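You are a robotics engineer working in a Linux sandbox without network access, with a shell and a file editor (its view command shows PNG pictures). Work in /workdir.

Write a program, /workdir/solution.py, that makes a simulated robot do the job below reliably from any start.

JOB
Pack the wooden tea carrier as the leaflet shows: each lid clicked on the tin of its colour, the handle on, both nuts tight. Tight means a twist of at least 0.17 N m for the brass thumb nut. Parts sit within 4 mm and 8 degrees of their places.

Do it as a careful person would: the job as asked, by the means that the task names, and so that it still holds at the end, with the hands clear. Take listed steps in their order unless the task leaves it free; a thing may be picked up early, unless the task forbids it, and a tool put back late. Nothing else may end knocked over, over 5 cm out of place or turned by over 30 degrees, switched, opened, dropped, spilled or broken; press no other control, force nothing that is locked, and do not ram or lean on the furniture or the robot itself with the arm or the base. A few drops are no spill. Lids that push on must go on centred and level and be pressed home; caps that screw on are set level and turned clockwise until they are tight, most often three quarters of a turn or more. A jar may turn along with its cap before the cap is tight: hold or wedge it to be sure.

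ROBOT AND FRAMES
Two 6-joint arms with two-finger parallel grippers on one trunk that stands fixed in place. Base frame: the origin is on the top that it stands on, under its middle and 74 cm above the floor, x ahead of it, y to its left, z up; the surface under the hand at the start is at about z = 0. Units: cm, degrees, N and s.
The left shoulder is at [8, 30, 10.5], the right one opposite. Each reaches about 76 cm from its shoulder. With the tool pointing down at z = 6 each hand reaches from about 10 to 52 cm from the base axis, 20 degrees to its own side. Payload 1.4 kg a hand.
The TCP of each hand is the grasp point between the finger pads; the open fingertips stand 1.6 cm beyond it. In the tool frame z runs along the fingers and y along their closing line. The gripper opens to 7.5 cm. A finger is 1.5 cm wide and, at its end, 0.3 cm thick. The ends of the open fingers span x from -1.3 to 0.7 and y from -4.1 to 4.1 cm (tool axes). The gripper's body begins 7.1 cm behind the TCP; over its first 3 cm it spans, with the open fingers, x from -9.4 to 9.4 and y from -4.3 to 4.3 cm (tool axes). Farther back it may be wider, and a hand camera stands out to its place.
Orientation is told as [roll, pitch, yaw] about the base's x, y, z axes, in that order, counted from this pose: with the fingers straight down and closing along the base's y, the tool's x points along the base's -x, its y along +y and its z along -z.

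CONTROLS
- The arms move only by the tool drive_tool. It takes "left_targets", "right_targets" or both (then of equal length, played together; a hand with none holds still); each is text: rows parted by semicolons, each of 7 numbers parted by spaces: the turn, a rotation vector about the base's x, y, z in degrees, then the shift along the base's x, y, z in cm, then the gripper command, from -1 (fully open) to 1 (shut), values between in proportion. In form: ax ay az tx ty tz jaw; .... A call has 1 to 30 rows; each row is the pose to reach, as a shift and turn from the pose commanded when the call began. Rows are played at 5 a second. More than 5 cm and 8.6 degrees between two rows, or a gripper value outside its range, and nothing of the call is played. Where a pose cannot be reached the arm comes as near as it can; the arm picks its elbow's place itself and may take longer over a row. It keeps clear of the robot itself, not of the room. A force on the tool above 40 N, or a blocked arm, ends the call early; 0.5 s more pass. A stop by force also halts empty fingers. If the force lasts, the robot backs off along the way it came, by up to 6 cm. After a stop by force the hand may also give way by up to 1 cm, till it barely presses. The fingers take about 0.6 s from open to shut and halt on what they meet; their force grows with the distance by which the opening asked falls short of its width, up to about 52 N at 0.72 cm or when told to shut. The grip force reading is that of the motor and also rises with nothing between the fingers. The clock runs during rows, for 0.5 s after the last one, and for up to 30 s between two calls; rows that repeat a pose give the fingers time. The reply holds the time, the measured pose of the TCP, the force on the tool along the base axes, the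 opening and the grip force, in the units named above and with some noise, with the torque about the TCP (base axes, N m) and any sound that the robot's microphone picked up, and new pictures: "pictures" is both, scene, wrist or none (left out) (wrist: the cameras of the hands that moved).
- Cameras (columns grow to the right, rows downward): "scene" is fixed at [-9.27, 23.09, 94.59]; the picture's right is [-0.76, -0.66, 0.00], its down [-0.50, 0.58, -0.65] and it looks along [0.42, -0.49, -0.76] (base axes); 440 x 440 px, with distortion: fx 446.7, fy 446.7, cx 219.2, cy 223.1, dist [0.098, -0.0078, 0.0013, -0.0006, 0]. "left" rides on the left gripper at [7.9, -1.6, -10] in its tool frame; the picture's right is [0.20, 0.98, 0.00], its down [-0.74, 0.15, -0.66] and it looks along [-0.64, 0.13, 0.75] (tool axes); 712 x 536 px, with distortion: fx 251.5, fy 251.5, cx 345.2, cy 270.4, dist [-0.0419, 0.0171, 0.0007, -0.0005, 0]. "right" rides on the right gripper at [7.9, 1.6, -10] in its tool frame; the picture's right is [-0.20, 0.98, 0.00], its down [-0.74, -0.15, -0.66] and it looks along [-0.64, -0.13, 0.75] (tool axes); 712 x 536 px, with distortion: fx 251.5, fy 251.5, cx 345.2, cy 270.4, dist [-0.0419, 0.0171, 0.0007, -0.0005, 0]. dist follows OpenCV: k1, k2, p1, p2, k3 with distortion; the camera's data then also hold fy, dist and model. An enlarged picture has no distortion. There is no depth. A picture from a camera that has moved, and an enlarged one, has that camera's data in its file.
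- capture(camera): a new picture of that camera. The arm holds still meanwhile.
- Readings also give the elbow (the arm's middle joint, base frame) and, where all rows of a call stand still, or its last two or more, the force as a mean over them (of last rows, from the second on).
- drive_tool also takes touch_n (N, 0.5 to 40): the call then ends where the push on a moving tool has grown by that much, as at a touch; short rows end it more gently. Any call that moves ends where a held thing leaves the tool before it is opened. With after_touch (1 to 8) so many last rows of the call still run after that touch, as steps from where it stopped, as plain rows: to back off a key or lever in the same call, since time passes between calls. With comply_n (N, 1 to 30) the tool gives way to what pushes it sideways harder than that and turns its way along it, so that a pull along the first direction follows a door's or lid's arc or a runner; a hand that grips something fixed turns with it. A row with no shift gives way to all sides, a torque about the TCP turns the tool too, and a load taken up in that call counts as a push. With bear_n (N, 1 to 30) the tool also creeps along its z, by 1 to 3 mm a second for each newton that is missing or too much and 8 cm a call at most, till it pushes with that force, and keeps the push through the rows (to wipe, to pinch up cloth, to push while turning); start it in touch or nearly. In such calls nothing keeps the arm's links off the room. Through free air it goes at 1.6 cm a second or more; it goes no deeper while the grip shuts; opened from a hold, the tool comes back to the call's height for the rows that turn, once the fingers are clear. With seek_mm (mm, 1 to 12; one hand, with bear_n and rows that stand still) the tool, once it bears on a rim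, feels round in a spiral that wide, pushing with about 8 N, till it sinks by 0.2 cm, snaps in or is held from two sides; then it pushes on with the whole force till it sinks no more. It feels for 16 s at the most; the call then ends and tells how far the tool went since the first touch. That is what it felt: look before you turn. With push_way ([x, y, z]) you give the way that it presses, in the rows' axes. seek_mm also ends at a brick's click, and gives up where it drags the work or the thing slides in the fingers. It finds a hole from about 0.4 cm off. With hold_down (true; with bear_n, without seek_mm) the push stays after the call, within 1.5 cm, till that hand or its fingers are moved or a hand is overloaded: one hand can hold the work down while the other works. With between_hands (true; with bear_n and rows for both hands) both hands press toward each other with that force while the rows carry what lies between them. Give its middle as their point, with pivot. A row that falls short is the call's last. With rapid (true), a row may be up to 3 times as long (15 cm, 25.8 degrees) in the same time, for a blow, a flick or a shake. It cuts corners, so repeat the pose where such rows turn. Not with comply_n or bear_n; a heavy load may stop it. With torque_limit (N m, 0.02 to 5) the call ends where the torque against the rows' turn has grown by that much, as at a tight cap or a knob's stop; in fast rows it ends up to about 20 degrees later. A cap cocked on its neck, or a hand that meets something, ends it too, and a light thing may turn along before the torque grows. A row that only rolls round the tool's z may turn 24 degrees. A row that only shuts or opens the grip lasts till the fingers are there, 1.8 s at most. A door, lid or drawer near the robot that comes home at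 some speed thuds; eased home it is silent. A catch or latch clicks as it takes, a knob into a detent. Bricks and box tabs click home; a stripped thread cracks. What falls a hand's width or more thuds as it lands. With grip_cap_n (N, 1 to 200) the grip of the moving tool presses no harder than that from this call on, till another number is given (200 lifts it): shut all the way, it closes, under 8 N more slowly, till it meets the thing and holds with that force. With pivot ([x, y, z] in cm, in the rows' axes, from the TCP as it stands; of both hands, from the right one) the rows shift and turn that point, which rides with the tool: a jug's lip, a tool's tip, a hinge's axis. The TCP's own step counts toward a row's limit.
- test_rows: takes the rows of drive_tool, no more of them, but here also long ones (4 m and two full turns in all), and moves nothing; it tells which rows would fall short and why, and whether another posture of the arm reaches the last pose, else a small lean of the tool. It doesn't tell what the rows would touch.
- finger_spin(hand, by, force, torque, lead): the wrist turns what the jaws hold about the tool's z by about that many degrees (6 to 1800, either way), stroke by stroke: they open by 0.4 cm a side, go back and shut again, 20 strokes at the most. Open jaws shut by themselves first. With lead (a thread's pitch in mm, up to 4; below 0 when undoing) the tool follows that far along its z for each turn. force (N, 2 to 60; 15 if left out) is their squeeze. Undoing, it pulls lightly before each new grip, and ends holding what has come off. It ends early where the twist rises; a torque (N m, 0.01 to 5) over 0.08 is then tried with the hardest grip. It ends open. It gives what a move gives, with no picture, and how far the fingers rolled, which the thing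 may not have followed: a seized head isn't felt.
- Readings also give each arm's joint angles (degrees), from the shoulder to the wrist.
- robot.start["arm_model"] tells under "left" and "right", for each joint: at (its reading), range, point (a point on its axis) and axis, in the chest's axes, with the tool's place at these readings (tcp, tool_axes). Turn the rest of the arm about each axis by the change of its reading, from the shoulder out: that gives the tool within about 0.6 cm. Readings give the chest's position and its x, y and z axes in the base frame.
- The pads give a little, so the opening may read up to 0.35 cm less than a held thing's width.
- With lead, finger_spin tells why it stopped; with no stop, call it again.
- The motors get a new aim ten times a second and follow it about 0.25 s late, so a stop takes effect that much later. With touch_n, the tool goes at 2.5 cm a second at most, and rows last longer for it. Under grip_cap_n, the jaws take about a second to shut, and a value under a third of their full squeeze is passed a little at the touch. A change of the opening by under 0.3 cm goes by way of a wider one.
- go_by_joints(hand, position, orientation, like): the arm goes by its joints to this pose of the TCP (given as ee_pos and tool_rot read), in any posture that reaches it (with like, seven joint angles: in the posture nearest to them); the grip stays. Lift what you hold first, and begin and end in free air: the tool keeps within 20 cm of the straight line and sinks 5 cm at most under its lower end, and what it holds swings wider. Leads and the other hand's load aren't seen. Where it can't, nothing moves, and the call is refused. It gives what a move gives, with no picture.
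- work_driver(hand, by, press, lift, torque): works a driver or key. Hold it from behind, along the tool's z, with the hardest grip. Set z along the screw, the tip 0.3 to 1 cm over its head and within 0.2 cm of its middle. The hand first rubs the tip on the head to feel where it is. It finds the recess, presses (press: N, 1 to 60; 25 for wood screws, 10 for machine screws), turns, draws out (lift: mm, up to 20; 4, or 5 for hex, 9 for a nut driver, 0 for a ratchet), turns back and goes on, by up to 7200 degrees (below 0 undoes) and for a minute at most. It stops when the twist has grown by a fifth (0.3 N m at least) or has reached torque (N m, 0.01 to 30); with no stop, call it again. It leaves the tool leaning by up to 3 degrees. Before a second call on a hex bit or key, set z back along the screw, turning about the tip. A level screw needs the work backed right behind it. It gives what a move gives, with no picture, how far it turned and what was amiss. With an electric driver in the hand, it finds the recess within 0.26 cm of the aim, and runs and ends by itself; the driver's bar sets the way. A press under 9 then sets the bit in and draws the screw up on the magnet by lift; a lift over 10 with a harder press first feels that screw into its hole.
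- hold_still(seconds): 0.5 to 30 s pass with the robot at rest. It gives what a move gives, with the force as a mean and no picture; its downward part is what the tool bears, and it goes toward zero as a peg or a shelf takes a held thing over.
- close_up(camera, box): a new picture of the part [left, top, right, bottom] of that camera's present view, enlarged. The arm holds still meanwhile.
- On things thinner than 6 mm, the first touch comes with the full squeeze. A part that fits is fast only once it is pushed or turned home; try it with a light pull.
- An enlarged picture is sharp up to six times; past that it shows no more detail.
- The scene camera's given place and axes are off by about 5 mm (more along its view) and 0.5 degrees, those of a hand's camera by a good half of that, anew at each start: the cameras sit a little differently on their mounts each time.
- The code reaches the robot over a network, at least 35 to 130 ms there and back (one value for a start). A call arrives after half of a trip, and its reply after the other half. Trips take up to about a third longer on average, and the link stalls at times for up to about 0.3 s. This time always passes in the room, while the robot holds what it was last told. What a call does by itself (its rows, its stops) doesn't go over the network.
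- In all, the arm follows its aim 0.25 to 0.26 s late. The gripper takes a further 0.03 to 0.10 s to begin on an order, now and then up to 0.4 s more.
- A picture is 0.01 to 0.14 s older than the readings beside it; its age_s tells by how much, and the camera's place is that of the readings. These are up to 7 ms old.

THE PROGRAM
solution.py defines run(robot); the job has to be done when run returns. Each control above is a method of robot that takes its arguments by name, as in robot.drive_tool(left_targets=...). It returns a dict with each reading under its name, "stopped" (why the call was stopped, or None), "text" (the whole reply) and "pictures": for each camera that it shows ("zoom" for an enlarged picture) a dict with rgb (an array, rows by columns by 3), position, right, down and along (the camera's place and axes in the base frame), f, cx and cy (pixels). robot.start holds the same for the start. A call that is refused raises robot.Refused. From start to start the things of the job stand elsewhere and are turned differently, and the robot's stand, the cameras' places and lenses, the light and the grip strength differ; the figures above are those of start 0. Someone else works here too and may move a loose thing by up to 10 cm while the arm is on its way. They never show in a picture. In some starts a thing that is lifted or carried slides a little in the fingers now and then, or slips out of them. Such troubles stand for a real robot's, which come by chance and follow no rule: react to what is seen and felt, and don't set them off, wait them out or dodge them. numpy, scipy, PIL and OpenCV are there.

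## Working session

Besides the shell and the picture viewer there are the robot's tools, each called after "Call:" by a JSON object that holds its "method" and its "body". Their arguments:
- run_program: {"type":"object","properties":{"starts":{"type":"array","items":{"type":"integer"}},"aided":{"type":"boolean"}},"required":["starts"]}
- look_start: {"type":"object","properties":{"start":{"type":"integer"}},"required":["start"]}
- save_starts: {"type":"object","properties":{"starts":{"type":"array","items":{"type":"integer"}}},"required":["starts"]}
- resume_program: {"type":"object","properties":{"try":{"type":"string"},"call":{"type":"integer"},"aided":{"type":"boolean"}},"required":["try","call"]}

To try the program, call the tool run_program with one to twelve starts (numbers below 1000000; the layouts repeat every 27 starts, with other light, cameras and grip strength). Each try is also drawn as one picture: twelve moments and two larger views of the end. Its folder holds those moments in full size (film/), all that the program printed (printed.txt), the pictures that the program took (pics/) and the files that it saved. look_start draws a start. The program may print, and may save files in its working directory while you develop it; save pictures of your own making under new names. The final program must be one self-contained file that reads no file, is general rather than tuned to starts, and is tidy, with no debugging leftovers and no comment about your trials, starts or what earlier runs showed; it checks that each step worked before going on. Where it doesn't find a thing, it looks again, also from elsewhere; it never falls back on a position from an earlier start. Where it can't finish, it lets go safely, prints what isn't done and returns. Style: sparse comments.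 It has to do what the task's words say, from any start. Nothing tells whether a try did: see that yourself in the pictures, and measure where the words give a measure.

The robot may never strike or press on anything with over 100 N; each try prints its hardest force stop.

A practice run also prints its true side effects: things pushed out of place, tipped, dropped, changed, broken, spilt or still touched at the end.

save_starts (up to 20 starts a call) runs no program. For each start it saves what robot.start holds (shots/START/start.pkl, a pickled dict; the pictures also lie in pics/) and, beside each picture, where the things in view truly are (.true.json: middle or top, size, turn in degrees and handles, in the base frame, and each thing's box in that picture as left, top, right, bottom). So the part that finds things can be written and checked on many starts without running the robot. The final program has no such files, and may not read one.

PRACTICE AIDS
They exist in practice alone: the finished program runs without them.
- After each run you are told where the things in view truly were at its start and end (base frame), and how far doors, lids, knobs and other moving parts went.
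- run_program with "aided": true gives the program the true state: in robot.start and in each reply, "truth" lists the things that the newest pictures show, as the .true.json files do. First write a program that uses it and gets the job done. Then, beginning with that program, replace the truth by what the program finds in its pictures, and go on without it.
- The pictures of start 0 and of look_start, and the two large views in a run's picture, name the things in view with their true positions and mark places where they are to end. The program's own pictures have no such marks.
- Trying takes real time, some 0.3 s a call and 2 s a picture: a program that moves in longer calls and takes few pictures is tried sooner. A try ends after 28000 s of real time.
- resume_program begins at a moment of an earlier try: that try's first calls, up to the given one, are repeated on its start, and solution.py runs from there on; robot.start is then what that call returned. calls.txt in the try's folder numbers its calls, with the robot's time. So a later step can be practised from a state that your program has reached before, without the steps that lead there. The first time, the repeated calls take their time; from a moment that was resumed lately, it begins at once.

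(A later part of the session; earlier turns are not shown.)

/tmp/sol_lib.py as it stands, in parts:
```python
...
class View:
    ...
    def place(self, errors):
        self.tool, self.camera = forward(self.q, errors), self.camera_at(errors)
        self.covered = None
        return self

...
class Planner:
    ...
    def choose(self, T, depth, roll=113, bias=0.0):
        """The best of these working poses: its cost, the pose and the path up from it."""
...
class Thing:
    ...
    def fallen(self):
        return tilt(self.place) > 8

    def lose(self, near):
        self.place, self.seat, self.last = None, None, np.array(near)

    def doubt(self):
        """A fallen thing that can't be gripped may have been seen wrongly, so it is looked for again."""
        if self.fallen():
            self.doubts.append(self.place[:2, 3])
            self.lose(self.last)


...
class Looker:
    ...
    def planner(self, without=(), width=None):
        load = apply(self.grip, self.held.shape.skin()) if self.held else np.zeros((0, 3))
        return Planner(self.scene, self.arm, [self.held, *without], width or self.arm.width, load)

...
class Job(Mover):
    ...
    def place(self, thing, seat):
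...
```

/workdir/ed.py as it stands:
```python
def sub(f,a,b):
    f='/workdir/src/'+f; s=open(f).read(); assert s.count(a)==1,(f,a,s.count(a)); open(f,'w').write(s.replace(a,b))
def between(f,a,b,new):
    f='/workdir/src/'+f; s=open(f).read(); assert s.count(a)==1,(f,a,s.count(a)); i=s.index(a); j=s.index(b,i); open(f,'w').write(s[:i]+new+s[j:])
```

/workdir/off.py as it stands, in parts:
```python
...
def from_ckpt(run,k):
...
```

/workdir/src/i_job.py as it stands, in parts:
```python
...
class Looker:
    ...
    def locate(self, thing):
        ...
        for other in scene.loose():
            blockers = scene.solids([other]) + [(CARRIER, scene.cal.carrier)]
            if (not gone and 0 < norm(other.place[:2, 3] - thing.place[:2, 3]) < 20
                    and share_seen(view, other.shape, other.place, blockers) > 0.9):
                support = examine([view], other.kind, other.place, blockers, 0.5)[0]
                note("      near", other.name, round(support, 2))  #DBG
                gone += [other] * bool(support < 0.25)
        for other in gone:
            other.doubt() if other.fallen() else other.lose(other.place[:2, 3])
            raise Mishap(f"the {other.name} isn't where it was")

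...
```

```bash
cd /workdir && cat src/f_plan.py src/g_scene.py; cat devtail.py chk.sh nt.sh
```

```text
# ---------------------------------------------------------------- planning

HOVER, CRUISE_FLOOR, TIP_GAP, MOST_EASE = 16.5, 9.3, 0.22, 4.0
RISES = ((0, 0), (-0.4, 3), (0.4, 3), (-0.9, 3), (0.9, 3), (-1.0, 7), (1.0, 7), (-1.6, 2.5))  # outward slope, from what height
FIXTURES = [(Round([(5.6, 0, 0), (5.6, 7, 0), (4.5, 7.1, 0), (4.5, 95, 0)], shoulder=7), pose()),
            (Wall((0, 22, 0), -Y), pose())]


def gaps_to(P, obstacles, far=3.0):
    """The least distance of each row of points from the obstacles, up to far."""
    P = np.float32(P)
    best = np.full(len(P), far)
    low, high = P.min(1), P.max(1)
    for shape, T in obstacles:
        if np.isfinite(shape.reach):
            middle = apply(T, shape.height / 2 * Z)
            span = norm(T[:3, :2]) * shape.radius + abs(T[:3, 2]) * shape.height / 2 + far
            rows = ((low < middle + span) & (high > middle - span)).all(1)
            if rows.any():
                Q = P[rows][:, (P[rows, :, 2] < middle[2] + span[2]).any(0)]
                local = (Q - np.float32(T[:3, 3])) @ np.float32(T[:3, :3])
                best[rows] = np.minimum(best[rows], shape.distance(local).min(1))
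        else:
            best = np.minimum(best, shape.distance(P[:, ::2]).min(1))
    return best


def own_gap(tool, skin):
    """About how far the hand is from where the controller stops it, short of the arm's base and its plate."""
    x, y, z = np.moveaxis(np.float32(apply(tool, skin) - ARM_AXIS), -1, 0)
    dome = np.sqrt(x * x + y * y + np.maximum(z, 0) ** 2) - np.where(skin[:, 0] > 1, 6.0, 6.9)
    plate = corner_gap(corner_gap(abs(x) - 3.2, abs(y) - 9.2), z + 6.5) - 2
    return np.minimum(dome, plate).min(1)


def table_gap(tool, skin, flare=0.05):
    """How high the hand is above the table, less a margin that grows away from the fingertips."""
    return (apply(tool, skin)[..., 2] - flare * np.maximum(norm(skin) - 4, 0)).min(-1)


class Planner:
    """Plans for one state of the hand: its opening, the skin of what it holds and what is in its way."""

    def __init__(self, scene, arm, without, width, load=np.zeros((0, 3))):
        self.errors, self.obstacles, self.clutter = scene.cal.errors, scene.obstacles(without), scene.clutter
        self.arm, self.width, self.skin, self.load = arm, width, hand_skin(width), load
        self.graze = 0.0  # slack for a load that starts out against a neighbour

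    def solve(self, T):
        q = joints_for(T, self.errors)
        return q, (joint_room(q) > JOINT_MARGIN) & (norm((forward(q, self.errors) - T)[..., :3, 3]) < 0.03)

    def clearance(self, q, slack=0.0):
        """The least gap of arm, hand and load in each posture; the load's counts as wider by slack."""
        tool = forward(q, self.errors)
        gaps = [gaps_to(apply(tool, self.skin), self.obstacles), own_gap(tool, self.skin[::2]) + 0.3,
                apply(tool, BODY_SKIN[-80:])[..., 2].min(1),
                gaps_to(link_points(q, tool), self.obstacles, LINK_RADIUS + 3) - LINK_RADIUS]
        if len(self.load) and np.isfinite(slack).all():
            gaps.append(gaps_to(apply(tool, self.load), self.obstacles) + slack)
        return np.min(gaps, 0)

    def leaned(self, T, pivot):
        """The joints for these poses, each leaned outward about its pivot as little as the wrist needs."""
        lean = np.arange(0, 46, 1.0)
        hub = T[:, :3, 3] - T[:, :3, :3] @ TOOL - ARM_AXIS
        facing = turn(2, heading(hub))[:, None]
        R = facing @ turn(1, -lean) @ np.swapaxes(facing, -1, -2)
        arm = (R @ (T[:, :3, 3] - pivot)[:, None, :, None])[..., 0]
        q, ok = self.solve(pose(pivot[:, None] + arm, R @ T[:, None, :3, :3]))
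        first = ok.argmax(1)
        return q[np.arange(len(T)), first], ok.any(1), lean[first]

    def rise(self, T, depth=0.0):
        """A path from T, depth deep in a seat, up to the cruising height, as straight as may be, and its cost."""
        height = max(HOVER - T[2, 3], 0.01)
        lift = np.linspace(0, height, int(height / 0.8) + 2)
        out = unit((T[:3, 3] - ARM_AXIS) * [1, 1, 0])
        side, best = np.cross(Z, out), (None, np.inf)
        drifts = [(slope * out, straight) for slope, straight in RISES] + [(slope * side, depth + 0.5) for slope in (-0.5, 0.5)]
        for drift, straight in drifts:
            poses = shifted(np.repeat(T[None], len(lift), 0), lift[:, None] * Z + np.maximum(lift - straight, 0)[:, None] * drift)
            q, ok, lean = self.leaned(poses, poses[:, :3, 3])
            if ok.all():
                gaps = self.clearance(q, np.maximum(1.3 + depth - lift, self.graze))
                wanted = np.minimum(gaps[0] + 0.15 * lift, 1.3)
                cost = 8 * np.maximum(wanted - gaps, 0).max() + lean.max() / 18 + norm(drift) / 2
                best = min(best, (q, cost if gaps.min() > min(gaps[0] - 0.1, 0.1) else np.inf), key=lambda option: option[1])
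                if best[1] < 0.5:
                    break
        return best

    def cross(self, a, b):
        """A path between two raised postures that stays above all low things, and its clearance."""
        t = np.linspace(0, 1, int(norm((b - a) * [1, 1, 1, 0.5, 0.5, 0.3]) / 2.5) + 8)[:, None]
        arches = itertools.product((0, 5, 11, -6, -13), (0, 5, 10, 17), (4, 11))
        best = (np.inf,)
        for effort, back, up, steep in sorted(((abs(b) + u + s - 4) / 25, b, u, s) for b, u, s in arches):
            if effort > best[0]:
                break
            bump = np.sin(np.pi / 2 * np.minimum(1, steep * np.minimum(t, 1 - t)))
            q = a + t * (b - a) + bump * np.array([0, -back, -up, back + up, 0, 0])
            q = np.clip(q, np.minimum(JOINT_LOW, np.minimum(a, b)), np.maximum(JOINT_HIGH - JOINT_MARGIN, np.maximum(a, b)))
            lowest = apply(forward(q, self.errors), np.r_[self.skin[::4], self.load])[..., 2].min(1)
            gaps = np.minimum(self.clearance(q), lowest - min(CRUISE_FLOOR, lowest[0], lowest[-1]) + 2)
            wanted = np.minimum(np.minimum(gaps[0] + 10 * t, gaps[-1] + 10 * (1 - t))[:, 0], 2.0)
            best = min(best, (4 * np.maximum(wanted - gaps, 0).max() + effort, q, gaps.min()), key=lambda option: option[0])
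        return best[1:]

    def rate(self, T, depth, roll):
        """Costs of working at the poses T, which must be reached straight from above."""
        q, ok = self.solve(eased(T, self.errors)[0])
        raised, lean = eased(shifted(T, (depth + 0.4) * Z), self.errors)
        above, high = self.solve(raised)
        low = table_gap(T, self.skin)
        ok &= high & (abs(q[:, 5]) < roll) & (lean < MOST_EASE) & (low > -0.3)
        gaps, free = np.full(len(T), -9.0), np.zeros(len(T))
        if ok.any():
            gaps[ok] = self.clearance(q[ok], np.inf)
            free[ok] = gaps_to(apply(T[ok], self.skin[::2]), self.clutter, 1.0)
        spare = np.minimum(joint_room(q), joint_room(above))
        cost = (5 * np.maximum(1.1 - gaps, 0) ** 2 + 0.2 * (3 - gaps) + 0.8 * (1 - free) + 10 * np.maximum(0.1 - low, 0)
                + 0.2 * np.maximum(2.5 - spare, 0) + (q[:, 5] / 160) ** 2 + lean)
        return np.where(gaps > 0.1, cost, np.inf)

    def allowed(self, path):
        """Close to the arm's own base, the controller has the last word."""
        return own_gap(forward(path), self.skin[::2]).min() > 2.5 or self.arm.reaches(path[::-1], self.width)

    def choose(self, T, depth, roll=113, bias=0.0):
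        """The best of these working poses: its cost, the pose and the path up from it."""
        cost, best = self.rate(T, depth, roll) + bias, (np.inf, None, None)
        for i in np.argsort(cost)[:6]:
            if cost[i] >= best[0]:
                break
            path, penalty = self.rise(T[i], depth)
            if path is None or not self.allowed(path):
                continue
            best = min(best, (cost[i] + penalty, T[i], path), key=lambda option: option[0])
            if penalty < 1.2:
                break
        return best


def grip_for(kind, lean, along=-2.8):
    """The tool's pose in the frame of a part that it holds; the fingertips stay above the part's foot."""
    R = hand_pose(np.zeros(3), 0, lean)[:3, :3]
    tips = ((FINGER_SKIN - kind.pad) @ R[2]).min()
    return pose([0 if kind.circle else along, 0, max(kind.height, TIP_GAP - tips)] - R @ kind.pad, R)


def righting_grips(kind, T):
    """Like grip_for, for a fallen part at T: from above, with the hand leaning along it one way or the other."""
    pad = np.clip(2.25 - kind.shape.radius, kind.pad[2], 1.1) * Z
    hold = apply(T, (kind.height if tilt(T) < 135 else kind.shape.height - kind.height) * Z)
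    for yaw, lean in itertools.product((0, 180), range(-42, 49, 6)):
        tool = hand_pose(hold, heading(T[:3, 2]) + yaw, lean) @ pose(-pad)
        lift = max(TIP_GAP - table_gap(tool, hand_skin(kind.width)), 0)
        if lift < 0.6:
            yield inverse(T) @ shifted(tool, lift * Z)


def release_for(kind, grip):
    """The cost and pose in which to let go of a part: upright, at a slant from which it rights itself, or lying."""
    if not kind.circle:
        return 0, pose()
    foot, middle, options = kind.shape.radius_at(0.1), kind.shape.height / 2, []
    tipping, barrier = np.degrees(np.arctan2(foot, middle)), np.hypot(foot, middle) - middle
    for slant in (0, 0.3 * tipping, 0.55 * tipping, 0.8 * tipping, 90, 100):
        rests = spun(kind.shape.resting(slant), np.arange(0, 360, 3))
        rest = rests[(rests @ grip)[:, 2, 2].argmin()]
        drop = max(0.2 - table_gap(rest @ grip, hand_skin(kind.width), 0.2), 0)
        cost = 3 * (slant / tipping) ** 2 + 2 * drop / barrier if slant < tipping else slant / 10 + drop
        options.append((cost, shifted(rest, drop * Z)))
    return min(options, key=lambda option: option[0])


def spun(T, yaws):
    return T @ pose(R=turn(2, np.array(yaws, float)))


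# ---------------------------------------------------------------- what is where

class Thing:
    def __init__(self, kind, colour):
        self.kind, self.shape, self.colour = KINDS[kind], KINDS[kind].shape, colour
        self.name = f"{colour} {kind}" if kind in ("tin", "lid") else kind
        self.place, self.seat, self.last, self.done, self.mishaps, self.doubts = None, None, None, False, 0, []

    def fallen(self):
        return tilt(self.place) > 8

    def lose(self, near):
        self.place, self.seat, self.last = None, None, np.array(near)

    def doubt(self):
        """A fallen thing that can't be gripped may have been seen wrongly, so it is looked for again."""
        if self.fallen():
            self.doubts.append(self.place[:2, 3])
            self.lose(self.last)


class Scene:
    """The things of the job. A loose one has a place on the table, a packed one a seat in the carrier's frame."""

    def __init__(self):
        self.cal = Calibration()
        self.things = [Thing(kind, colour) for kind, colours in (
            ("tin", TIN_SEATS), ("lid", TIN_SEATS), ("glass", ["yellow"] * len(SEATS["glass"])),
            ("infuser", ["black"]), ("handle", [None]), ("nut", ["yellow"] * 2)) for colour in colours]
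        self.walls, self.clutter = [], []

    def of(self, kind):
        return [thing for thing in self.things if thing.kind.name == kind]

    def pose_of(self, thing):
        return thing.place if thing.seat is None else self.cal.carrier @ thing.seat

    def parts(self, without=()):
        return [(t.shape, self.pose_of(t)) for t in self.things if t not in without and self.pose_of(t) is not None]

    def solids(self, without=()):
        return self.parts(without) + posts(self.cal.carrier)

    def obstacles(self, without=()):
        return self.solids(without) + [(CARRIER, self.cal.carrier)] + FIXTURES + self.walls

    def blockers(self, without=()):
        return [(shape, T) for shape, T in self.solids(without) if shape is not GLASS] + [(CARRIER, self.cal.carrier)]

    def free_seats(self, thing):
        seats = [pose((*spot, thing.kind.level)) for spot in SEATS.get(thing.kind.name) or [TIN_SEATS[thing.colour]]]
        taken = [other.seat[:2, 3] for other in self.of(thing.kind.name) if other.seat is not None and other is not thing]
        return [seat for seat in seats if all(norm(seat[:2, 3] - spot) > 1 for spot in taken)]

    def loose(self):
        return [thing for thing in self.things if thing.seat is None and thing.place is not None]

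    def missing(self):
        return [thing for thing in self.things if self.pose_of(thing) is None]

    def taken(self):
        return self.solids() + [(CARRIER, self.cal.carrier)] + FIXTURES + self.walls[:1]

    def standing_spots(self, views, kind, area, count):
        if not kind.circle:
            return [carrier_pose(guess_board(views, BAR, light_wood, self.taken()))]
        P = ring_peaks(views, Grid(*area, 0.2), *kind.circle)
        P = P[gaps_to(P[:, None] + 0.6 * Z, self.taken()) > 0.7 * min(kind.shape.radius, 2)] if len(P) else P
        return [pose(p) for p in P[:count]]

    def vacant(self, shape, T):
        return gaps_to(apply(T, [[shape.height / 2 * Z]]), self.solids())[0] > 0.5

    def plausible(self, thing, support, T, colour):
        note("   cand", thing.kind.name, T[:3, 3], round(tilt(T)), round(heading(T[:3, 2])), round(support, 2), colour)  #DBG
        return support > 0.6 and colour == thing.colour and self.vacant(thing.shape, T)

    def found(self, thing, T):
        thing.place = T
        for wall, _ in self.walls[1:2]:
            wall.point[1] = min(wall.point[1], apply(T, thing.shape.skin())[:, 1].min() - 6)

    def search(self, views):
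        """Gives places to the missing things that stand in the views."""
        for kind in KINDS.values():
            if things := [thing for thing in self.missing() if thing.kind is kind]:
                finds = [examine(views, kind, T, self.blockers())
                         for T in self.standing_spots(views, kind, TABLE, 2 * len(things) + 4)]
                for support, T, colour, _ in sorted(finds, key=lambda find: -find[0]):
                    if thing := next((t for t in things if t.place is None and self.plausible(t, support, T, colour)), None):
                        self.found(thing, T)

    def floor(self, grid):
        """The heights on which a falling part would land; what stands out counts as a little slimmer than it is."""
        P = apply(inverse(self.cal.carrier), grid.points)
        pocket = np.min([norm(P[..., :2] - (x, y)) - r for x, y, r in CARRIER.pockets], 0) < 0.4
        heights = (CARRIER.distance(P + Z) < -0.3) * np.where(pocket, POCKET_FLOOR, DECK)
        for shape, T in self.solids():
            near = norm(grid.points[..., :2] - T[:2, 3]) < shape.reach
            for z in np.arange(0.6, T[2, 3] + shape.reach, 0.3):
                inside = shape.distance(apply(inverse(T), grid.points[near] + z * Z)) < -0.4
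                heights[near] = np.maximum(heights[near], inside * (z + 0.55))
        return heights

    def search_fallen(self, views, thing, area):
        """Merits and poses for a thing that may stand, lie, lean on something or be upside down."""
        kind, shape, blockers = thing.kind, thing.shape, self.blockers()
        starts = self.standing_spots(views, kind, area, 3)
        if kind.circle:
            grid = Grid(*area, 0.35)
            peaks = Outlines(views, shape).peaks(grid, self.floor(grid))
            starts = (S for T in itertools.chain(starts, peaks) if self.vacant(shape, T) for S in (T, shape.reversed(T))
                      if colour_name(np.concatenate([tints(view, kind, S) for view in views]), kind) == thing.colour)
        fits = [Fit(views, shape, T, spread(.4, .4, .4, 6, 6, 6), 0.6, blockers) for T in itertools.islice(starts, 14)]
        for fit in sorted((fit for fit in fits if fit.support > 0.45), key=lambda fit: -fit.support)[:7]:
            rest = shape.settled(fit.pose)
            support, T, colour, vote = examine(views, kind, rest, blockers)
            doubts = (rest is fit.pose) / 2 + sum(norm(spot - T[:2, 3]) < shape.reach for spot in thing.doubts)
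            merit = (support + fit.support * fit.expected / (fit.expected + 60)) / 2 - 0.1 * doubts
            note("   joint", round(merit, 2), round(fit.support, 2), fit.pose[:3, 3], round(tilt(fit.pose)), "vote", round(vote, 2))  #DBG
            if self.plausible(thing, support, T, colour):
                yield merit, shape.reversed(T) if vote < 0 else T

    def bound(self, views):
        """Takes the room as free only a little beyond the things, and notes what else lies on the table."""
        right = min(T[1, 3] for _, T in self.solids())
        self.walls[1:] = [(Wall((0, right - 9.5, 0), Y), pose())]
        self.clutter = [(Clutter(views, self.solids() + [(CARRIER, self.cal.carrier)]), pose())]


# ================================================================ dev only
import pickle, time, traceback
np.set_printoptions(precision=2, suppress=True, linewidth=200)
_T0 = time.process_time()
_OUT = []


def note(*a):
    _OUT.append(" ".join(str(x) for x in a))


_CKPT, _BASE = [], [0]


def checkpoint(job):
    sc = job.scene
    _CKPT.append(dict(call=_BASE[0] + len(job.arm.robot.log) - 1, state=sc.cal.state.copy(), cov=sc.cal.cov.copy(), mount=job.arm.mount,
        things=[{k: v for k, v in vars(t).items() if k not in ("kind", "shape")} for t in sc.things],
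        walls=[(w.point, w.normal) for w, _ in sc.walls[:2]], leaf=dict(vars(sc.walls[0][0]), foot=vars(sc.walls[0][0].foot)), gap=np.uint8(np.clip(sc.clutter[0][0].gap * 20, 0, 255)), jaw=job.arm.jaw,
        held=job.held and sc.things.index(job.held), grip=job.grip, done=sum(t.done for t in sc.things)))
    note("CHECKPOINT", len(_CKPT) - 1, "call", _CKPT[-1]["call"], "done", _CKPT[-1]["done"])


def restore(robot, c):
    job = Job.__new__(Job); sc = job.scene = Scene(); arm = job.arm = Arm.__new__(Arm)
    sc.cal.state, sc.cal.cov = c["state"], c["cov"]
    for t, d in zip(sc.things, c["things"]): vars(t).update(d)
    sc.walls = [(Wall(*w), pose()) for w in c["walls"]]
    if "leaf" in c:
        lf = Leaflets.__new__(Leaflets); vars(lf).update(c["leaf"], foot=Wall(**c["leaf"]["foot"])); sc.walls[0] = (lf, pose())
    cl = Clutter.__new__(Clutter); cl.grid, cl.gap = Grid(*TABLE, 0.4), np.float32(c["gap"]) / 20; sc.clutter = [(cl, pose())]
    job.held, job.grip = (None if c["held"] is None else sc.things[c["held"]]), c["grip"]
    arm.robot, arm.scene, arm.mount, arm.jaw, arm.snapped = robot, sc, c["mount"], c["jaw"], False
    arm.take(robot.hold_still(seconds=0.5)); _BASE[0] = c["call"]
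    robot.log[0]["mount"] = c["mount"]
    return job


class Recorder:
    def __init__(self, robot):
        self.robot, self.log, self.start, self.Refused = robot, [], robot.start, robot.Refused
        self.shots = 0
        self.keep(robot.start, "start", {})

    def keep(self, rep, name, kw):
        e = {k: v for k, v in rep.items() if k != "pictures"}
        e["pictures"] = {c: {k: v for k, v in d.items() if k != "rgb"} for c, d in (rep.get("pictures") or {}).items()}
        for c, d in (rep.get("pictures") or {}).items():
            if c in ("right", "zoom"):
                d["number"] = "#%d" % self.shots
                self.shots += 1
        e.update(call=len(self.log), name=name, kw=kw)
        self.log.append(e)
        lines = [l for l in rep.get("text", "").split("\n") if not l.startswith(("left_", "right_", "time_s", "chest", "right joints"))]
        if lines and name not in ("start", "capture", "close_up", "test_rows") or rep.get("stopped"):
            note("   >> call", e["call"], name, "t", rep.get("time_s"), rep.get("right_ee_pos"), rep.get("right_force"), "|", " / ".join(lines).replace("the force on the tool changed by as much as was asked; the commanded pose now lies on the row's line, as far along as the tool got", "TOUCH"))
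        return rep

    def __getattr__(self, name):
        return lambda **kw: self.keep(getattr(self.robot, name)(**kw), name, kw)


_run = run


def run(robot):
    rec = Recorder(robot)
    try:
        _run(rec)
    except BaseException:
        note(traceback.format_exc())
        print(traceback.format_exc()[-200:])
    finally:
        pickle.dump(_CKPT, open("ckpt.pkl", "wb"))
        pickle.dump(rec.log, open("log.pkl", "wb"))
        open("notes.txt", "w").write("\n".join(_OUT) + "\n")
        print("calls", len(rec.log), "shots", rec.shots, "cpu", round(time.process_time() - _T0))
#!/bin/bash
for r in "$@"; do echo -n "$r snaps $(grep -c 'snap' $r/notes.txt) heard: $(grep -o 'heard[^/]*' $r/notes.txt | sort | uniq -c | tr '\n' ';' | cut -c1-120) "; grep -E "twist|stroke|CHECKPOINT" $r/notes.txt | awk '/twist/{gsub(/[\[\]]/," "); t=$5; next} /stroke/{s=$2; next} /CHECK/{if(s)printf "nut %s turns %s Nm; ", s,t; s=""}'; echo; done
#!/bin/bash
# key lines of a run's notes
grep -nE "DROPPED|MISHAP|CHECKPOINT|^pick|^put|^set down|righting|joint |  cand .*0\.[6-9]|regrip|shut|Traceback|heard|stopped|seated" $1/notes.txt | sed -n "${2:-1},${3:-\$}p" | cut -c1-${W:-170}
```

```bash
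cd /workdir && cat t46.py && python3 - <<'E'
from ed import sub
sub("src/i_job.py", """            other.doubt() if other.fallen() else other.lose(other.place[:2, 3])
""", """            if other.fallen():
                other.doubt()
            else:
                other.lose(other.place[:2, 3])
""")
E
./nt.sh runs/031_start133 | grep -n -A60 "CHECKPOINT 19" | cut -c1-160 | head -80
```

```text
from off import *
import sol_lib
sol_lib.note=lambda *a: print(*a) if a[0].startswith('shove') else None
run='runs/031_start133'
job=from_ckpt(run,19); sc=job.scene
th=sc.missing()[0]
th.place=pose([22.43,-17.41,1.23],turn(2,124)@turn(1,90))
t=time.time(); print(job.easiest_pick(th)[0],time.time()-t)
t=time.time(); s,p,push=job.plan_shove(th); print(time.time()-t, s, push)
print([ (n.place[:3,3] if n.place is not None else n.seat) for n in sc.of('nut')])
181:909:CHECKPOINT 19 call 610 done 16
182-925:   joint 0.65 0.73 [ 22.42 -17.39   1.21] 88 vote 0.41
183-926:   cand nut [ 22.43 -17.41   1.23] 90 124 0.74 yellow
184-927:   joint 0.51 0.7 [ 30.48 -25.78   4.22] 128 vote 0.0
185-928:   cand nut [ 30.47 -25.84   4.22] 128 177 0.73 yellow
186-931:   joint 0.59 0.68 [ 21.75 -16.43   1.34] 98 vote -0.16
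187-932:   cand nut [ 21.73 -16.39   1.23] 90 -54 0.67 yellow
188-933:   joint 0.42 0.6 [ 29.52 -25.74   3.36] 53 vote 0.0
189-938:   joint 0.48 0.57 [ 22.22 -17.22   1.69] 151 vote -0.16
190-939:   cand nut [ 22.26 -17.21   1.69] 151 104 0.65 yellow
191-943:   joint 0.51 0.51 [ 22.04 -16.78   1.51] 167 vote 0.17
192-944:   cand nut [ 22.11 -16.85   1.31] 180 -54 0.67 yellow
193-948:   joint 0.42 0.5 [ 22.03 -16.69   0.69] 29 vote 0.05
194-949:   cand nut [ 22.05 -16.69   0.69] 29 -70 0.56 yellow
195-950:   righting [ 0.27  0.27  0.91  0.91  1.58  1.92  1.92  3.89  7.72  9.    9.    9.    9.    9.   10.   10.    9.    9.    9.    9.    9.    6.61  3.44  
196-951:   righting [ 0.27  0.27  0.91  0.91  1.58  1.92  1.92  3.89  7.72  9.    9.    9.    9.    9.   10.   10.    9.    9.    9.    9.    9.    6.61  3.44  
197-952:   righting [ 0.27  0.27  0.91  0.91  1.58  1.92  1.92  3.89  7.72  9.    9.    9.    9.    9.   10.   10.    9.    9.    9.    9.    9.    6.61  3.44  
198-953:MISHAP the nut can't be reached
199-954:CHECKPOINT 20 call 617 done 16
200-970:   joint 0.53 0.73 [ 30.59 -25.89   4.1 ] 128 vote 0.0
201-971:   cand nut [ 30.59 -25.89   4.1 ] 128 178 0.74 yellow
202-974:   joint 0.54 0.71 [ 22.45 -17.4    1.21] 88 vote 0.48
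203-975:   cand nut [ 22.45 -17.4    1.23] 90 125 0.74 yellow
204-978:   joint 0.49 0.67 [ 21.78 -16.45   1.3 ] 95 vote -0.16
205-979:   cand nut [ 21.78 -16.46   1.23] 90 -53 0.67 yellow
206-980:   joint 0.41 0.6 [ 29.65 -25.78   3.21] 53 vote 0.0
207-985:   joint 0.39 0.53 [ 21.99 -16.75   1.71] 154 vote 0.2
208-986:   cand nut [ 22.01 -16.74   1.71] 154 -48 0.69 yellow
209-990:   joint 0.43 0.51 [ 22.11 -16.84   1.48] 174 vote 0.25
210-991:   cand nut [ 22.09 -16.84   1.31] 180 -71 0.7 yellow
211-995:   joint 0.32 0.5 [ 21.92 -17.19   1.52] 142 vote 0.1
212-1026:   joint 0.54 0.7 [41.39 -2.64  1.75] 132 vote 0.0
213-1027:   cand nut [41.42 -2.62  1.75] 132 -177 0.7 yellow
214-1029:   joint 0.53 0.7 [ 22.46 -17.4    1.19] 88 vote 0.23
215-1030:   cand nut [ 22.46 -17.42   1.23] 90 124 0.73 yellow
216-1032:   joint 0.47 0.64 [ 21.7  -16.35   1.44] 92 vote -0.19
217-1033:   cand nut [ 21.76 -16.39   1.23] 90 -55 0.65 yellow
218-1037:   joint 0.32 0.51 [ 22.46 -17.26   0.94] 170 vote 0.15
219-1042:   joint 0.28 0.49 [ 22.04 -17.46   0.82] 124 vote 0.04
220-1043:   cand nut [ 22.07 -17.46   0.82] 124 31 0.51 yellow
221-1045:   joint 0.33 0.47 [ 18.66 -26.71   9.46] 65 vote 0.11
222-1062:   joint 0.38 0.55 [-14.14 -58.4    1.5 ] 63 vote 0.0
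223-1064:   joint 0.4 0.53 [-12.75 -58.76   0.76] 65 vote 0.0
224-1065:   cand nut [-12.7  -58.75   0.76] 65 -90 0.51 yellow
225-1090:   joint 0.51 0.56 [41.43 -3.02 -0.19] 51 vote 0.0
226-1091:   cand nut [41.41 -3.13 -0.19] 51 1 0.69 yellow
227-1092:   joint 0.41 0.51 [46.17 -4.06  1.  ] 132 vote 0.0
228-1094:   joint 0.44 0.51 [42.5  -3.28  0.47] 130 vote 0.0
229-1134:   joint 0.47 0.5 [43.44 -5.28  0.21] 53 vote 0.0
230-1135:   cand nut [43.38 -5.09  0.21] 53 93 0.73 yellow
231-1136:   joint 0.45 0.46 [44.89 -5.43  0.48] 53 vote 0.0
232-1137:   cand nut [44.83 -5.18  0.48] 53 92 0.71 yellow
233-1192:   joint 0.48 0.55 [ 24.82 -39.48  12.38] 63 vote 0.0
234-1193:   cand nut [ 24.84 -39.45  12.38] 63 178 0.65 yellow
235-1194:   joint 0.43 0.54 [ 60.37 -56.62   0.59] 60 vote 0.0
236-1199:   joint 0.44 0.53 [ 22.14 -17.07   1.58] 177 vote 0.29
237-1200:   cand nut [ 22.05 -16.96   1.31] 180 120 0.7 yellow
238-1201:   joint 0.46 0.51 [ 23.76 -39.5   13.08] 119 vote 0.0
239-1202:   cand nut [ 23.75 -39.48  13.08] 119 -2 0.63 yellow
240-1205:   joint 0.34 0.5 [ 38.79 -55.08   2.83] 138 vote -0.06
241-1207:   righting [ 4.14  7.96  9.    9.    9.    9.    9.   10.   10.41 11.82 13.22 14.6  15.93 17.21 18.6  16.95 15.96 14.91 13.81 12.68 11.52 10.34 10.   Traceback (most recent call last):
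  File "<stdin>", line 2, in <module>
  File "/workdir/ed.py", line 2, in sub
    f='/workdir/src/'+f; s=open(f).read(); assert s.count(a)==1,(f,a,s.count(a)); open(f,'w').write(s.replace(a,b))
                           ~~~~^^^
FileNotFoundError: [Errno 2] No such file or directory: '/workdir/src/src/i_job.py'
```

```bash
cd /workdir && python3 - <<'E'
from ed import sub
sub("i_job.py", """            other.doubt() if other.fallen() else other.lose(other.place[:2, 3])
""", """            if other.fallen():
                other.doubt()
            else:
                other.lose(other.place[:2, 3])
""")
E
cat off.py | head -30; cat > t47.py <<'E'
from off import *
import sol_lib
run='runs/031_start133'
job=from_ckpt(run,19); sc=job.scene
print(job.planner(width=0.1).choose(np.zeros((0,4,4)),1.5,bias=np.zeros(0)))
E
python3 build.py && python3 t47.py 2>&1 | tail -5
```

```text
from dev import *
class ArmStub:
    def __init__(s, sc): s.scene=sc; s.q=np.array([0,-5,86,86,90,0.]); s.width=7.5
    def reaches(s,*a): return True
    @property
    def tool(s): return forward(s.q,s.scene.cal.errors)
def layout(s):
    T={}
    for c in ['scene','right','left']:
        for t in json.load(open(f'shots/{s}/pics/000_{c}.true.json'))['things']: T[(t['name'],tuple(t['centre']))]=t
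    T=list(T.values())
    car=[t for t in T if 'carrier' in t['name']][0]
    sc=Scene(); sc.cal=Calibration([*car['centre'][:2],car['yaw']])
    for t in T:
        for th in sc.things:
            if th.place is None and (th.name in t['name']) and 'gift' not in t['name']:
                th.place=carrier_pose([*t['centre'][:2],t['yaw']]); break
    xs=[T[0,3] for _,T in sc.solids()]; ys=[T[1,3] for _,T in sc.solids()]
    sc.walls=[(Wall((max(xs)+6,0,0),(-.947,0,.32)),pose()),(Wall((0,min(ys)-9.5,0),Y),pose())]
    return sc
def fake_job(sc):
    job=Job.__new__(Job); job.scene=sc; job.held=None; job.grip=None; job.arm=ArmStub(sc)
    return job
def from_ckpt(run,k):
    c=pickle.load(open(run+'/ckpt.pkl','rb'))[k]
    sc=Scene(); sc.cal.state, sc.cal.cov = c["state"], c["cov"]
    for t, d in zip(sc.things, c["things"]): vars(t).update(d)
    sc.walls = [(Wall(*w), pose()) for w in c["walls"]]
    if "leaf" in c:
        lf = Leaflets.__new__(Leaflets); vars(lf).update(c["leaf"], foot=Wall(**c["leaf"]["foot"])); sc.walls[0] = (lf, pose())
(inf, None, None)
```

```bash
cd /workdir && cat src/e_find.py
```

```text
# ---------------------------------------------------------------- finding things

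HUES = {"red": 29, "yellow": 79, "green": 157, "blue": -117}


class Kind:
    """How one kind of part is recognised and held. Its mark: two rings (r, z) that differ at one end only, and by how much."""

    def __init__(self, name, shape, circle, wall, top, height, pad, force, level, rim, mark=None, leans=True):
        self.name, self.shape = name, shape
        self.circle, self.wall, self.top, self.mark = circle, wall, top, mark
        self.height, self.pad, self.force, self.leans = height, np.array(pad), force, leans
        self.level, self.rim = level, rim - level
        self.width = 2 * (shape.radius if circle else shape.half[1])
        self.yaws = np.arange(0, 360, 7.5 if circle else 180)


KINDS = {kind.name: kind for kind in (
    Kind("infuser", INFUSER, (0.69, 7.3), (6.6, 7.1), 0.5, 5.1, (-0.1, 0, 0), 20, POCKET_FLOOR, DECK),
    Kind("glass", GLASS, (2.3, 7.5), (7.35,), 0, 7.0, (-0.1, 0, 0), 20, POCKET_FLOOR, DECK),
    Kind("tin", TIN, (2.2, 5.6), (0.8, 1.3, 4.2, 4.6), 0, 4.7, (-0.1, 0, 0), 40, POCKET_FLOOR, DECK, ((2.24, 5.3), (2.35, 4.7), 0.3)),
    Kind("lid", LID, (2.55, 1.0), (0.6,), 2.4, 0.6, (0.05, 0, 1.15), 30, 5.8, 6.42, ((2.1, 0), (0.8, 0), 0.45)),
    Kind("handle", BAR, None, (), 0, 0.7, (0, 0, 1.1), 45, 10.82, 12.9, leans=False),
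    Kind("nut", NUT, (1.17, 1.0), (0.4, 0.8), 1.0, 0.75, (0, 0, 1.1), 200, 12.14, 12.9, ((0.15, 0), (0.7, 0), 1.1), leans=False))}


def ring_peaks(views, grid, radius, z):
    """Places where the views agree on a level circle of this size and height, the best first."""
    field = np.zeros((3,) + grid.size[::-1], np.float32)
    for view in views:
        image, valid = view.plane(grid, z)
        xx, yy, xy = gradients(image)
        distance = cv2.resize(np.float32(norm(grid.knots + z * Z - view.eye)), grid.size)
        weight = cv2.erode(valid, None) * np.minimum(1, 28 / distance) ** 3 * max(view.eye[2] - z, 1) / distance
        edge = weight / (xx + yy + 0.03 ** 2)
        field += np.stack([weight, edge * (xx - yy), edge * 2 * xy])
    offsets = grid.offsets(radius + 0.6)
    band, angle = np.exp(-0.5 * ((norm(offsets) - radius) / 0.15) ** 2), 2 * np.radians(heading(offsets))
    seen, a, b = (convolve(f, k * band / band.sum()) for f, k in zip(field, (1, np.cos(angle), np.sin(angle))))
    score = (a + b) / (seen + 0.15)
    peak = (score >= cv2.dilate(score, np.ones((9, 9)))) & (score > 0.15)
    return grid.points[peak][np.argsort(-score[peak])]


class Outlines:
    """Scores many poses (middle and axis) of a round part by the edges that the views show along its outline."""

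    def __init__(self, views, shape):
        self.views, self.shape, self.fields, sides = views, shape, [], []
        middle = shape.height / 2 * Z
        for angle in range(0, 181, 4):
            P, tangent, _, weight = shape.edges(middle + 30 * turn(1, angle) @ Z)
            some = np.searchsorted(np.cumsum(weight), (np.arange(30) + 0.5) / 30 * weight.sum())
            sides.append(np.r_[P[some], P[some] + 0.05 * tangent[some]] - middle)
        self.sides = np.array(sides)
        for view in views:
            xx, yy, xy = gradients(view.smooth)
            edge = 1 / (xx + yy + 0.03 ** 2)
            field = np.dstack([edge * (yy - xx), -edge * 2 * xy, np.ones_like(xx)]) * (1 - view.hand_mask())[..., None]
            self.fields.append(field)

    def score(self, middles, axes, blur):
        total, seen = np.zeros((2, len(axes)))
        for view, field in zip(self.views, self.fields):
            field = np.pad(cv2.GaussianBlur(field, (0, 0), blur)[1:-1, 1:-1], ((1, 1), (1, 1), (0, 0)))
            for part in np.array_split(np.arange(len(axes)), len(axes) // 500 + 1):
                toward = unit(view.eye - middles[part])
                side = np.cross(axes[part], toward)
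                angle = np.degrees(np.arctan2(norm(side), (axes[part] * toward).sum(1)))
                frames = np.stack([np.cross(unit(side), axes[part]), unit(side), axes[part]], 1)
                uv = view.project(middles[part, None] + self.sides[np.int32(angle / 4 + 0.5)] @ frames)
                u, v = np.moveaxis(uv[:, 30:] - uv[:, :30], -1, 0)
                a, b, valid = np.moveaxis(view.sample(field, uv[:, :30]), -1, 0)
                total[part] += ((a * (u * u - v * v) + 2 * b * u * v) / (u * u + v * v + 1e-9)).mean(1)
                seen[part] += valid.mean(1)
        return total / (seen + 0.7)

    def peaks(self, grid, floor):
        """Distinct poses that fit well, the best first, out of many that rest on the floor heights over the grid."""
        rng, shape, spots = np.random.default_rng(0), self.shape, grid.points.reshape(-1, 3)
        spots = spots[sum(view.shows(spots) & (norm(spots - view.eye) < 55) for view in self.views) > 1]
        middles = np.repeat(spots, 16, 0)
        slants = np.degrees(np.arccos(rng.uniform(-1, 1, len(middles))))
        slants[::3], slants[1::16], slants[2::16] = shape.lying, 0, 180
        R = turn(2, rng.uniform(0, 360, len(middles))) @ turn(1, slants)
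        middles[:, 2] = -np.inf
        for point in np.r_[shape.radius * ring(8), shape.radius * ring(8) + shape.height * Z, [0 * Z]]:
            offset = R @ (point - shape.height / 2 * Z)
            middles[:, 2] = np.maximum(middles[:, 2], grid.lookup(floor, middles + offset) - offset[:, 2])
        axes = R[..., 2]
        best = np.argsort(-self.score(middles, axes, 2.5))[:2000]
        middles, axes = middles[best], axes[best]
        for step, count in ((0.25, 1000), (0.18, 500), (0.12, 300), (0.08, 300)):
            shifts, swings = rng.normal(0, step, (2, 12, len(axes), 3)) * np.sign(np.arange(12))[:, None, None]
            middles, axes = middles + shifts, unit(axes + swings * 2 / shape.reach)
            scores = self.score(middles.reshape(-1, 3), axes.reshape(-1, 3), 8 * step).reshape(12, -1)
            best = np.argsort(-scores.max(0))[:count]
            middles, axes = (column[scores.argmax(0)[best], best] for column in (middles, axes))
            top = scores.max(0)[best]  #DBG
        for i, (middle, axis) in enumerate(zip(middles, axes)):
            if not ((norm(middles[:i] - middle) < 1.2) & (abs(axes[:i] @ axis) > 0.9)).any():
                note("      peak", i, round(top[i], 2), middle, axis)  #DBG
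                yield pose(middle - shape.height / 2 * axis, aligning(Z, axis))


def gradients(image):
    level = 8 * (cv2.transform(image, np.full((1, 3), 1 / 3)) + 25)
    gx, gy = cv2.Sobel(image, cv2.CV_32F, 1, 0), cv2.Sobel(image, cv2.CV_32F, 0, 1)
    return [cv2.transform(a * b, np.ones((1, 3))) / level ** 2 for a, b in ((gx, gx), (gy, gy), (gx, gy))]


def tints(view, kind, T):
    """Log colours on a round part's wall and top."""
    u, shape = ring(24), kind.shape
    eye = apply(inverse(T), view.eye)
    P = [shape.radius_at(z) * u + z * Z for z in kind.wall]
    P = [p[(unit(eye - p) * u).sum(1) > 0.2] for p in P]
    P = np.concatenate(P + [share * kind.top * u + shape.height * Z for share in (0.4, 0.8) if kind.top])
    P = apply(T, P[~shape.hides(P, eye, -0.1)])
    return view.logs(P)[view.shows(P)] if len(P) else np.zeros((0, 3))


def end_vote(view, kind, T):
    """Above zero if the part's marked end is seen where the pose T has it, below if at the other end."""
    u, vote = ring(24), 0
    mark, beside = (r * u + z * Z for r, z in kind.mark[:2])
    for sign, S in ((1, T), (-1, kind.shape.reversed(T))):
        facing = (unit(apply(inverse(S), view.eye) - mark) * (u if mark[0, 2] else -Z)).sum(1) > 0.35
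        seen = facing & view.shows(apply(S, mark)) & view.shows(apply(S, beside))
        if seen.sum() > 4:
            contrast = np.percentile(norm(view.logs(apply(S, mark)) - view.logs(apply(S, beside)))[seen], 80)
            vote += sign * np.clip(contrast / kind.mark[2] - 1, -0.6, 0.6)
            note("         end", view.number, sign, round(contrast, 2))  #DBG
    return vote


def chroma(logs):
    return np.stack([logs[..., 0] - logs[..., 1], (logs[..., 0] + logs[..., 1]) / 2 - logs[..., 2]], -1)


def colour_name(logs, kind):
    if len(logs) < 6:
        return None
    if kind.name == "infuser":
        return "black" if np.percentile(logs.mean(1), 25) < -0.7 else None
    c = chroma(logs)
    c = np.median(c[norm(c) >= np.median(norm(c))], 0)
    return min(HUES, key=lambda name: abs(wrap(heading(c) - HUES[name]))) if norm(c) > 0.17 else None


def resting(kind, T, shift):
    """The covariance of a part that rests at about T."""
    return spread(shift, shift, 0.1, 0.3, 0.3, 0.01 if kind.circle and abs(T[2, 2]) > 0.99 else 12 * shift)


def levelled(T, found):
    """The pose T, slid and turned on its level to where the part was found."""
    return nudged(T, difference(found, T) * [1, 1, 0, 0, 0, 1])


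def share_seen(view, shape, T, blockers):
    skin = apply(T, shape.skin()[::3])
    return np.mean(view.shows(skin) & ~hidden(skin, view.eye, blockers))


def examine(views, kind, T, blockers, shift=0.3):
    """Fits a part near T in the views that show it best: support, pose, colour and the vote on its ends."""
    shares = [share_seen(view, kind.shape, T, blockers) for view in views]
    order = sorted(range(len(views)), key=lambda i: -shares[i] ** 3 / norm(views[i].eye - T[:3, 3]))
    views = [views[i] for i in order[:3] if shares[i] > 0.4]
    if not views:
        return 0.0, T, None, 0.0
    shift += 0 if kind.circle else 0.2
    fits = [Fit([view], kind.shape, T, resting(kind, T, shift), 0.2 + shift, blockers) for view in views]
    support = np.array([fit.support for fit in fits])
    weight = support ** 6 / np.array([norm(view.eye - T[:3, 3]) for view in views]) ** 2 + 1e-12
    twist = weight @ np.array([difference(fit.pose, T) for fit in fits]) / weight.sum()
    logs = [tints(view, kind, fit.pose) for view, fit in zip(views, fits) if kind.circle]
    vote = sum(fit.support ** 3 * end_vote(view, kind, fit.pose) for view, fit in zip(views, fits) if kind.mark)
    return (np.sort(support)[-2:].mean(), levelled(T, nudged(T, twist)),
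            colour_name(np.concatenate(logs), kind) if logs else None, vote)


def point_cloud(views):
    """Points triangulated from features that two views share."""
    rays, looks, points = [], [], [np.zeros((0, 3))]
    for view in views:
        grey = cv2.cvtColor(view.rgb, cv2.COLOR_RGB2GRAY)
        keys, look = cv2.SIFT_create(1200, contrastThreshold=0.02).detectAndCompute(grey, np.uint8(view.hand_mask() < 0.5))
        K = np.array([[view.f, 0, view.centre[0]], [0, view.f, view.centre[1]], [0, 0, 1]])
        xy = cv2.undistortPoints(np.float32([key.pt for key in keys])[:, None] - 0.25, K, np.float64(view.dist))[:, 0]
        rays.append(unit(np.c_[xy, np.ones(len(xy))] @ view.camera[:3, :3].T))
        looks.append(unit(np.sqrt(look)))
    for i, j in itertools.combinations(range(len(views)), 2):
        base = views[j].eye - views[i].eye
        like = np.where(abs(unit(np.cross(base, rays[i])) @ rays[j].T) < 0.012, looks[i] @ looks[j].T, 0)
        partner = like.argmax(1)
        good = (like.max(1) > 0.88) & (like.argmax(0)[partner] == np.arange(len(like)))
        a, b = rays[i][good], rays[j][partner[good]]
        cosine = (a * b).sum(1)
        depth = (a @ base - cosine * (b @ base)) / (1 - cosine ** 2 + 1e-9)
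        points.append((views[i].eye + depth[:, None] * a)[(depth > 20) & (depth < 80) & (cosine < 0.992)])
    return np.concatenate(points)


class Wall:
    reach = np.inf

    def __init__(self, point, normal):
        self.point, self.normal = np.array(point, float), np.array(normal, float)

    def distance(self, P):
        return (P - self.point) @ self.normal

    def hides(self, P, eye, margin):
        return np.zeros(len(P), bool)


class Leaflets(Wall):
    """The plane in which the leaflets lean. Beside them the table is free as far back as their tops."""

    def __init__(self, point, normal, marks):
        super().__init__(point, normal)
        self.across = unit(np.cross(Z, normal))
        self.foot = Wall(point + point[2] / normal[:2].dot(normal[:2]) * normal[2] * normal * [1, 1, 0], unit(normal * [1, 1, 0]))
        self.depth = 27 * normal[2]
        seen = np.sort(marks @ self.across)
        seen = seen[(abs(seen - seen[:, None]) < 2).sum(1) > 2]
        seen = np.r_[seen[0] - 20, seen, seen[-1] + 20]
        self.openings = [(a + 2.2, b - 2.2) for a, b in zip(seen, seen[1:]) if b - a > 15]

    def distance(self, P):
        beside = np.max([np.minimum(P @ self.across - a, b - P @ self.across) for a, b in self.openings], 0)
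        return np.minimum(corner_gap(super().distance(P), beside), self.foot.distance(P) + self.depth)


def find_leaflets(views):
    """The leaflets that lean at the back of the table, or None."""
    P = point_cloud(views)
    P = P[(P[:, 2] > 3) & (norm(P[:, :2] - ARM_AXIS[:2]) > 35)]
    if len(P) < 40:
        return None
    a, b, c = P[np.random.default_rng(0).integers(len(P), size=(3, 600))]
    normals = unit(np.cross(b - a, c - a))
    near = (abs(P @ normals.T - (a * normals).sum(1)) < 0.6) & (abs(normals[:, 2]) < 0.7) & (norm(normals) > 0.5)
    inside = near[:, near.sum(0).argmax()]
    for _ in range(3):
        middle = P[inside].mean(0)
        normal = np.linalg.svd(P[inside] - middle, full_matrices=False)[2][2]
        inside = abs((P - middle) @ normal) < 0.7
    normal *= np.sign((ARM_AXIS - middle) @ normal)
    marks = P[(abs((P - middle) @ normal) < 1.5) & (P[:, 2] > 9)]
    return Leaflets(middle + 0.3 * normal, normal, marks) if inside.sum() >= 40 and len(marks) >= 20 else None


class Clutter:
    """Whatever lies on the table besides the known things: places where no view shows bare table."""
    reach, height = np.inf, 3.0

    def __init__(self, views, known):
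        self.grid = grid = Grid(*TABLE, 0.4)
        bare = np.zeros(grid.size[::-1], bool)
        for view in views:
            image, valid = view.plane(grid, 0)
            logs = np.log((image + 3) / view.table_colour())
            xx, yy, _ = gradients(image)
            plain = (valid > 0) & (xx + yy < 0.045 ** 2) & (norm(chroma(logs)) < 0.13) & (logs[..., 1] > -0.9)
            plain &= norm(grid.points - view.eye) < 2.6 * view.eye[2]
            bare |= cv2.morphologyEx(np.uint8(plain), cv2.MORPH_OPEN, np.ones((6, 6))) > 0
        for shape, T in known:
            if np.isfinite(shape.reach):
                bare |= shape.distance(apply(inverse(T), grid.points + shape.height / 2 * Z)) < 2.2
        taken = cv2.morphologyEx(np.uint8(~bare), cv2.MORPH_OPEN, np.ones((5, 5)))
        self.gap = cv2.distanceTransform(1 - taken, cv2.DIST_L2, 5) * grid.cell

    def distance(self, P):
        return corner_gap(self.grid.lookup(self.gap, P), P[..., 2] - self.height)

    def hides(self, P, eye, margin):
        return np.zeros(len(P), bool)
```

```bash
cd /workdir && python3 build.py resume runs/031_start133 19
```

```text
resume at call 610 done 16
```

Call:
{"method": "resume_program", "body": {"try": "031_start133", "call": 610}}

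```text
start 133: the program ran to its end; ended at 1694 s after 245 calls; force stops 4, the hardest at 55 N; side effects: none; picture: runs/032_start133/film.png
truly, at the start (base frame, cm): wooden tea carrier middle [22.7, -34.0, 6.5], turned -93.0 degrees; tea glass middle [35.8, -21.5, 3.8], turned -91.0 degrees; tea glass middle [38.6, -9.0, 3.8], turned 76.0 degrees; tea glass middle [45.5, -24.1, 3.8], turned 14.0 degrees; tea glass middle [49.2, -11.5, 3.8], turned 29.0 degrees; tea glass middle [41.4, -37.8, 3.8], turned -50.0 degrees; tea glass middle [52.5, -32.4, 3.8], turned 38.0 degrees; red tin middle [45.3, -62.3, 2.9], turned 86.0 degrees; blue tin middle [5.3, -46.3, 2.9], turned 24.0 degrees; green tin middle [30.7, -60.4, 2.9], turned 47.0 degrees; yellow tin middle [15.3, -57.9, 2.9], turned -50.0 degrees; tea infuser middle [34.0, -32.3, 3.9], turned -164.0 degrees; wooden handle bar middle [28.5, -15.0, 0.7], turned 0.0 degrees; red lid middle [31.5, -71.0, 0.6], turned -167.0 degrees; blue lid middle [46.6, -51.3, 0.6], turned 0.0 degrees; green lid middle [48.1, -74.4, 0.6], turned -110.0 degrees
truly, at the end (base frame, cm): wooden tea carrier middle [23.8, -34.5, 6.5], turned -90.0 degrees; tea glass middle [19.8, -28.2, 4.6], turned -24.0 degrees; tea glass middle [19.6, -22.1, 4.6], turned 136.0 degrees; tea glass middle [27.9, -28.3, 4.6], turned -31.0 degrees; tea glass middle [33.1, -22.1, 3.6], turned 100.0 degrees; tea glass middle [19.7, -34.6, 4.6], turned -126.0 degrees; tea glass middle [27.9, -34.6, 4.6], turned -6.0 degrees; red tin middle [45.7, -54.0, 2.4], turned 8.0 degrees; blue tin middle [28.1, -41.0, 4.1], turned -107.0 degrees; green tin middle [19.6, -40.6, 4.1], turned 3.0 degrees; yellow tin middle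 [28.0, -47.0, 4.1], turned -85.0 degrees; tea infuser middle [23.7, -31.3, 4.7], turned 128.0 degrees; wooden handle bar middle [7.8, -63.9, 0.7], turned -55.0 degrees; red lid middle [15.0, -36.6, 2.1], turned -152.0 degrees; blue lid middle [24.9, -40.8, 4.9], turned 66.0 degrees; green lid middle [19.6, -38.1, 5.2], turned -161.0 degrees
calls 246 shots 35 cpu 30
```

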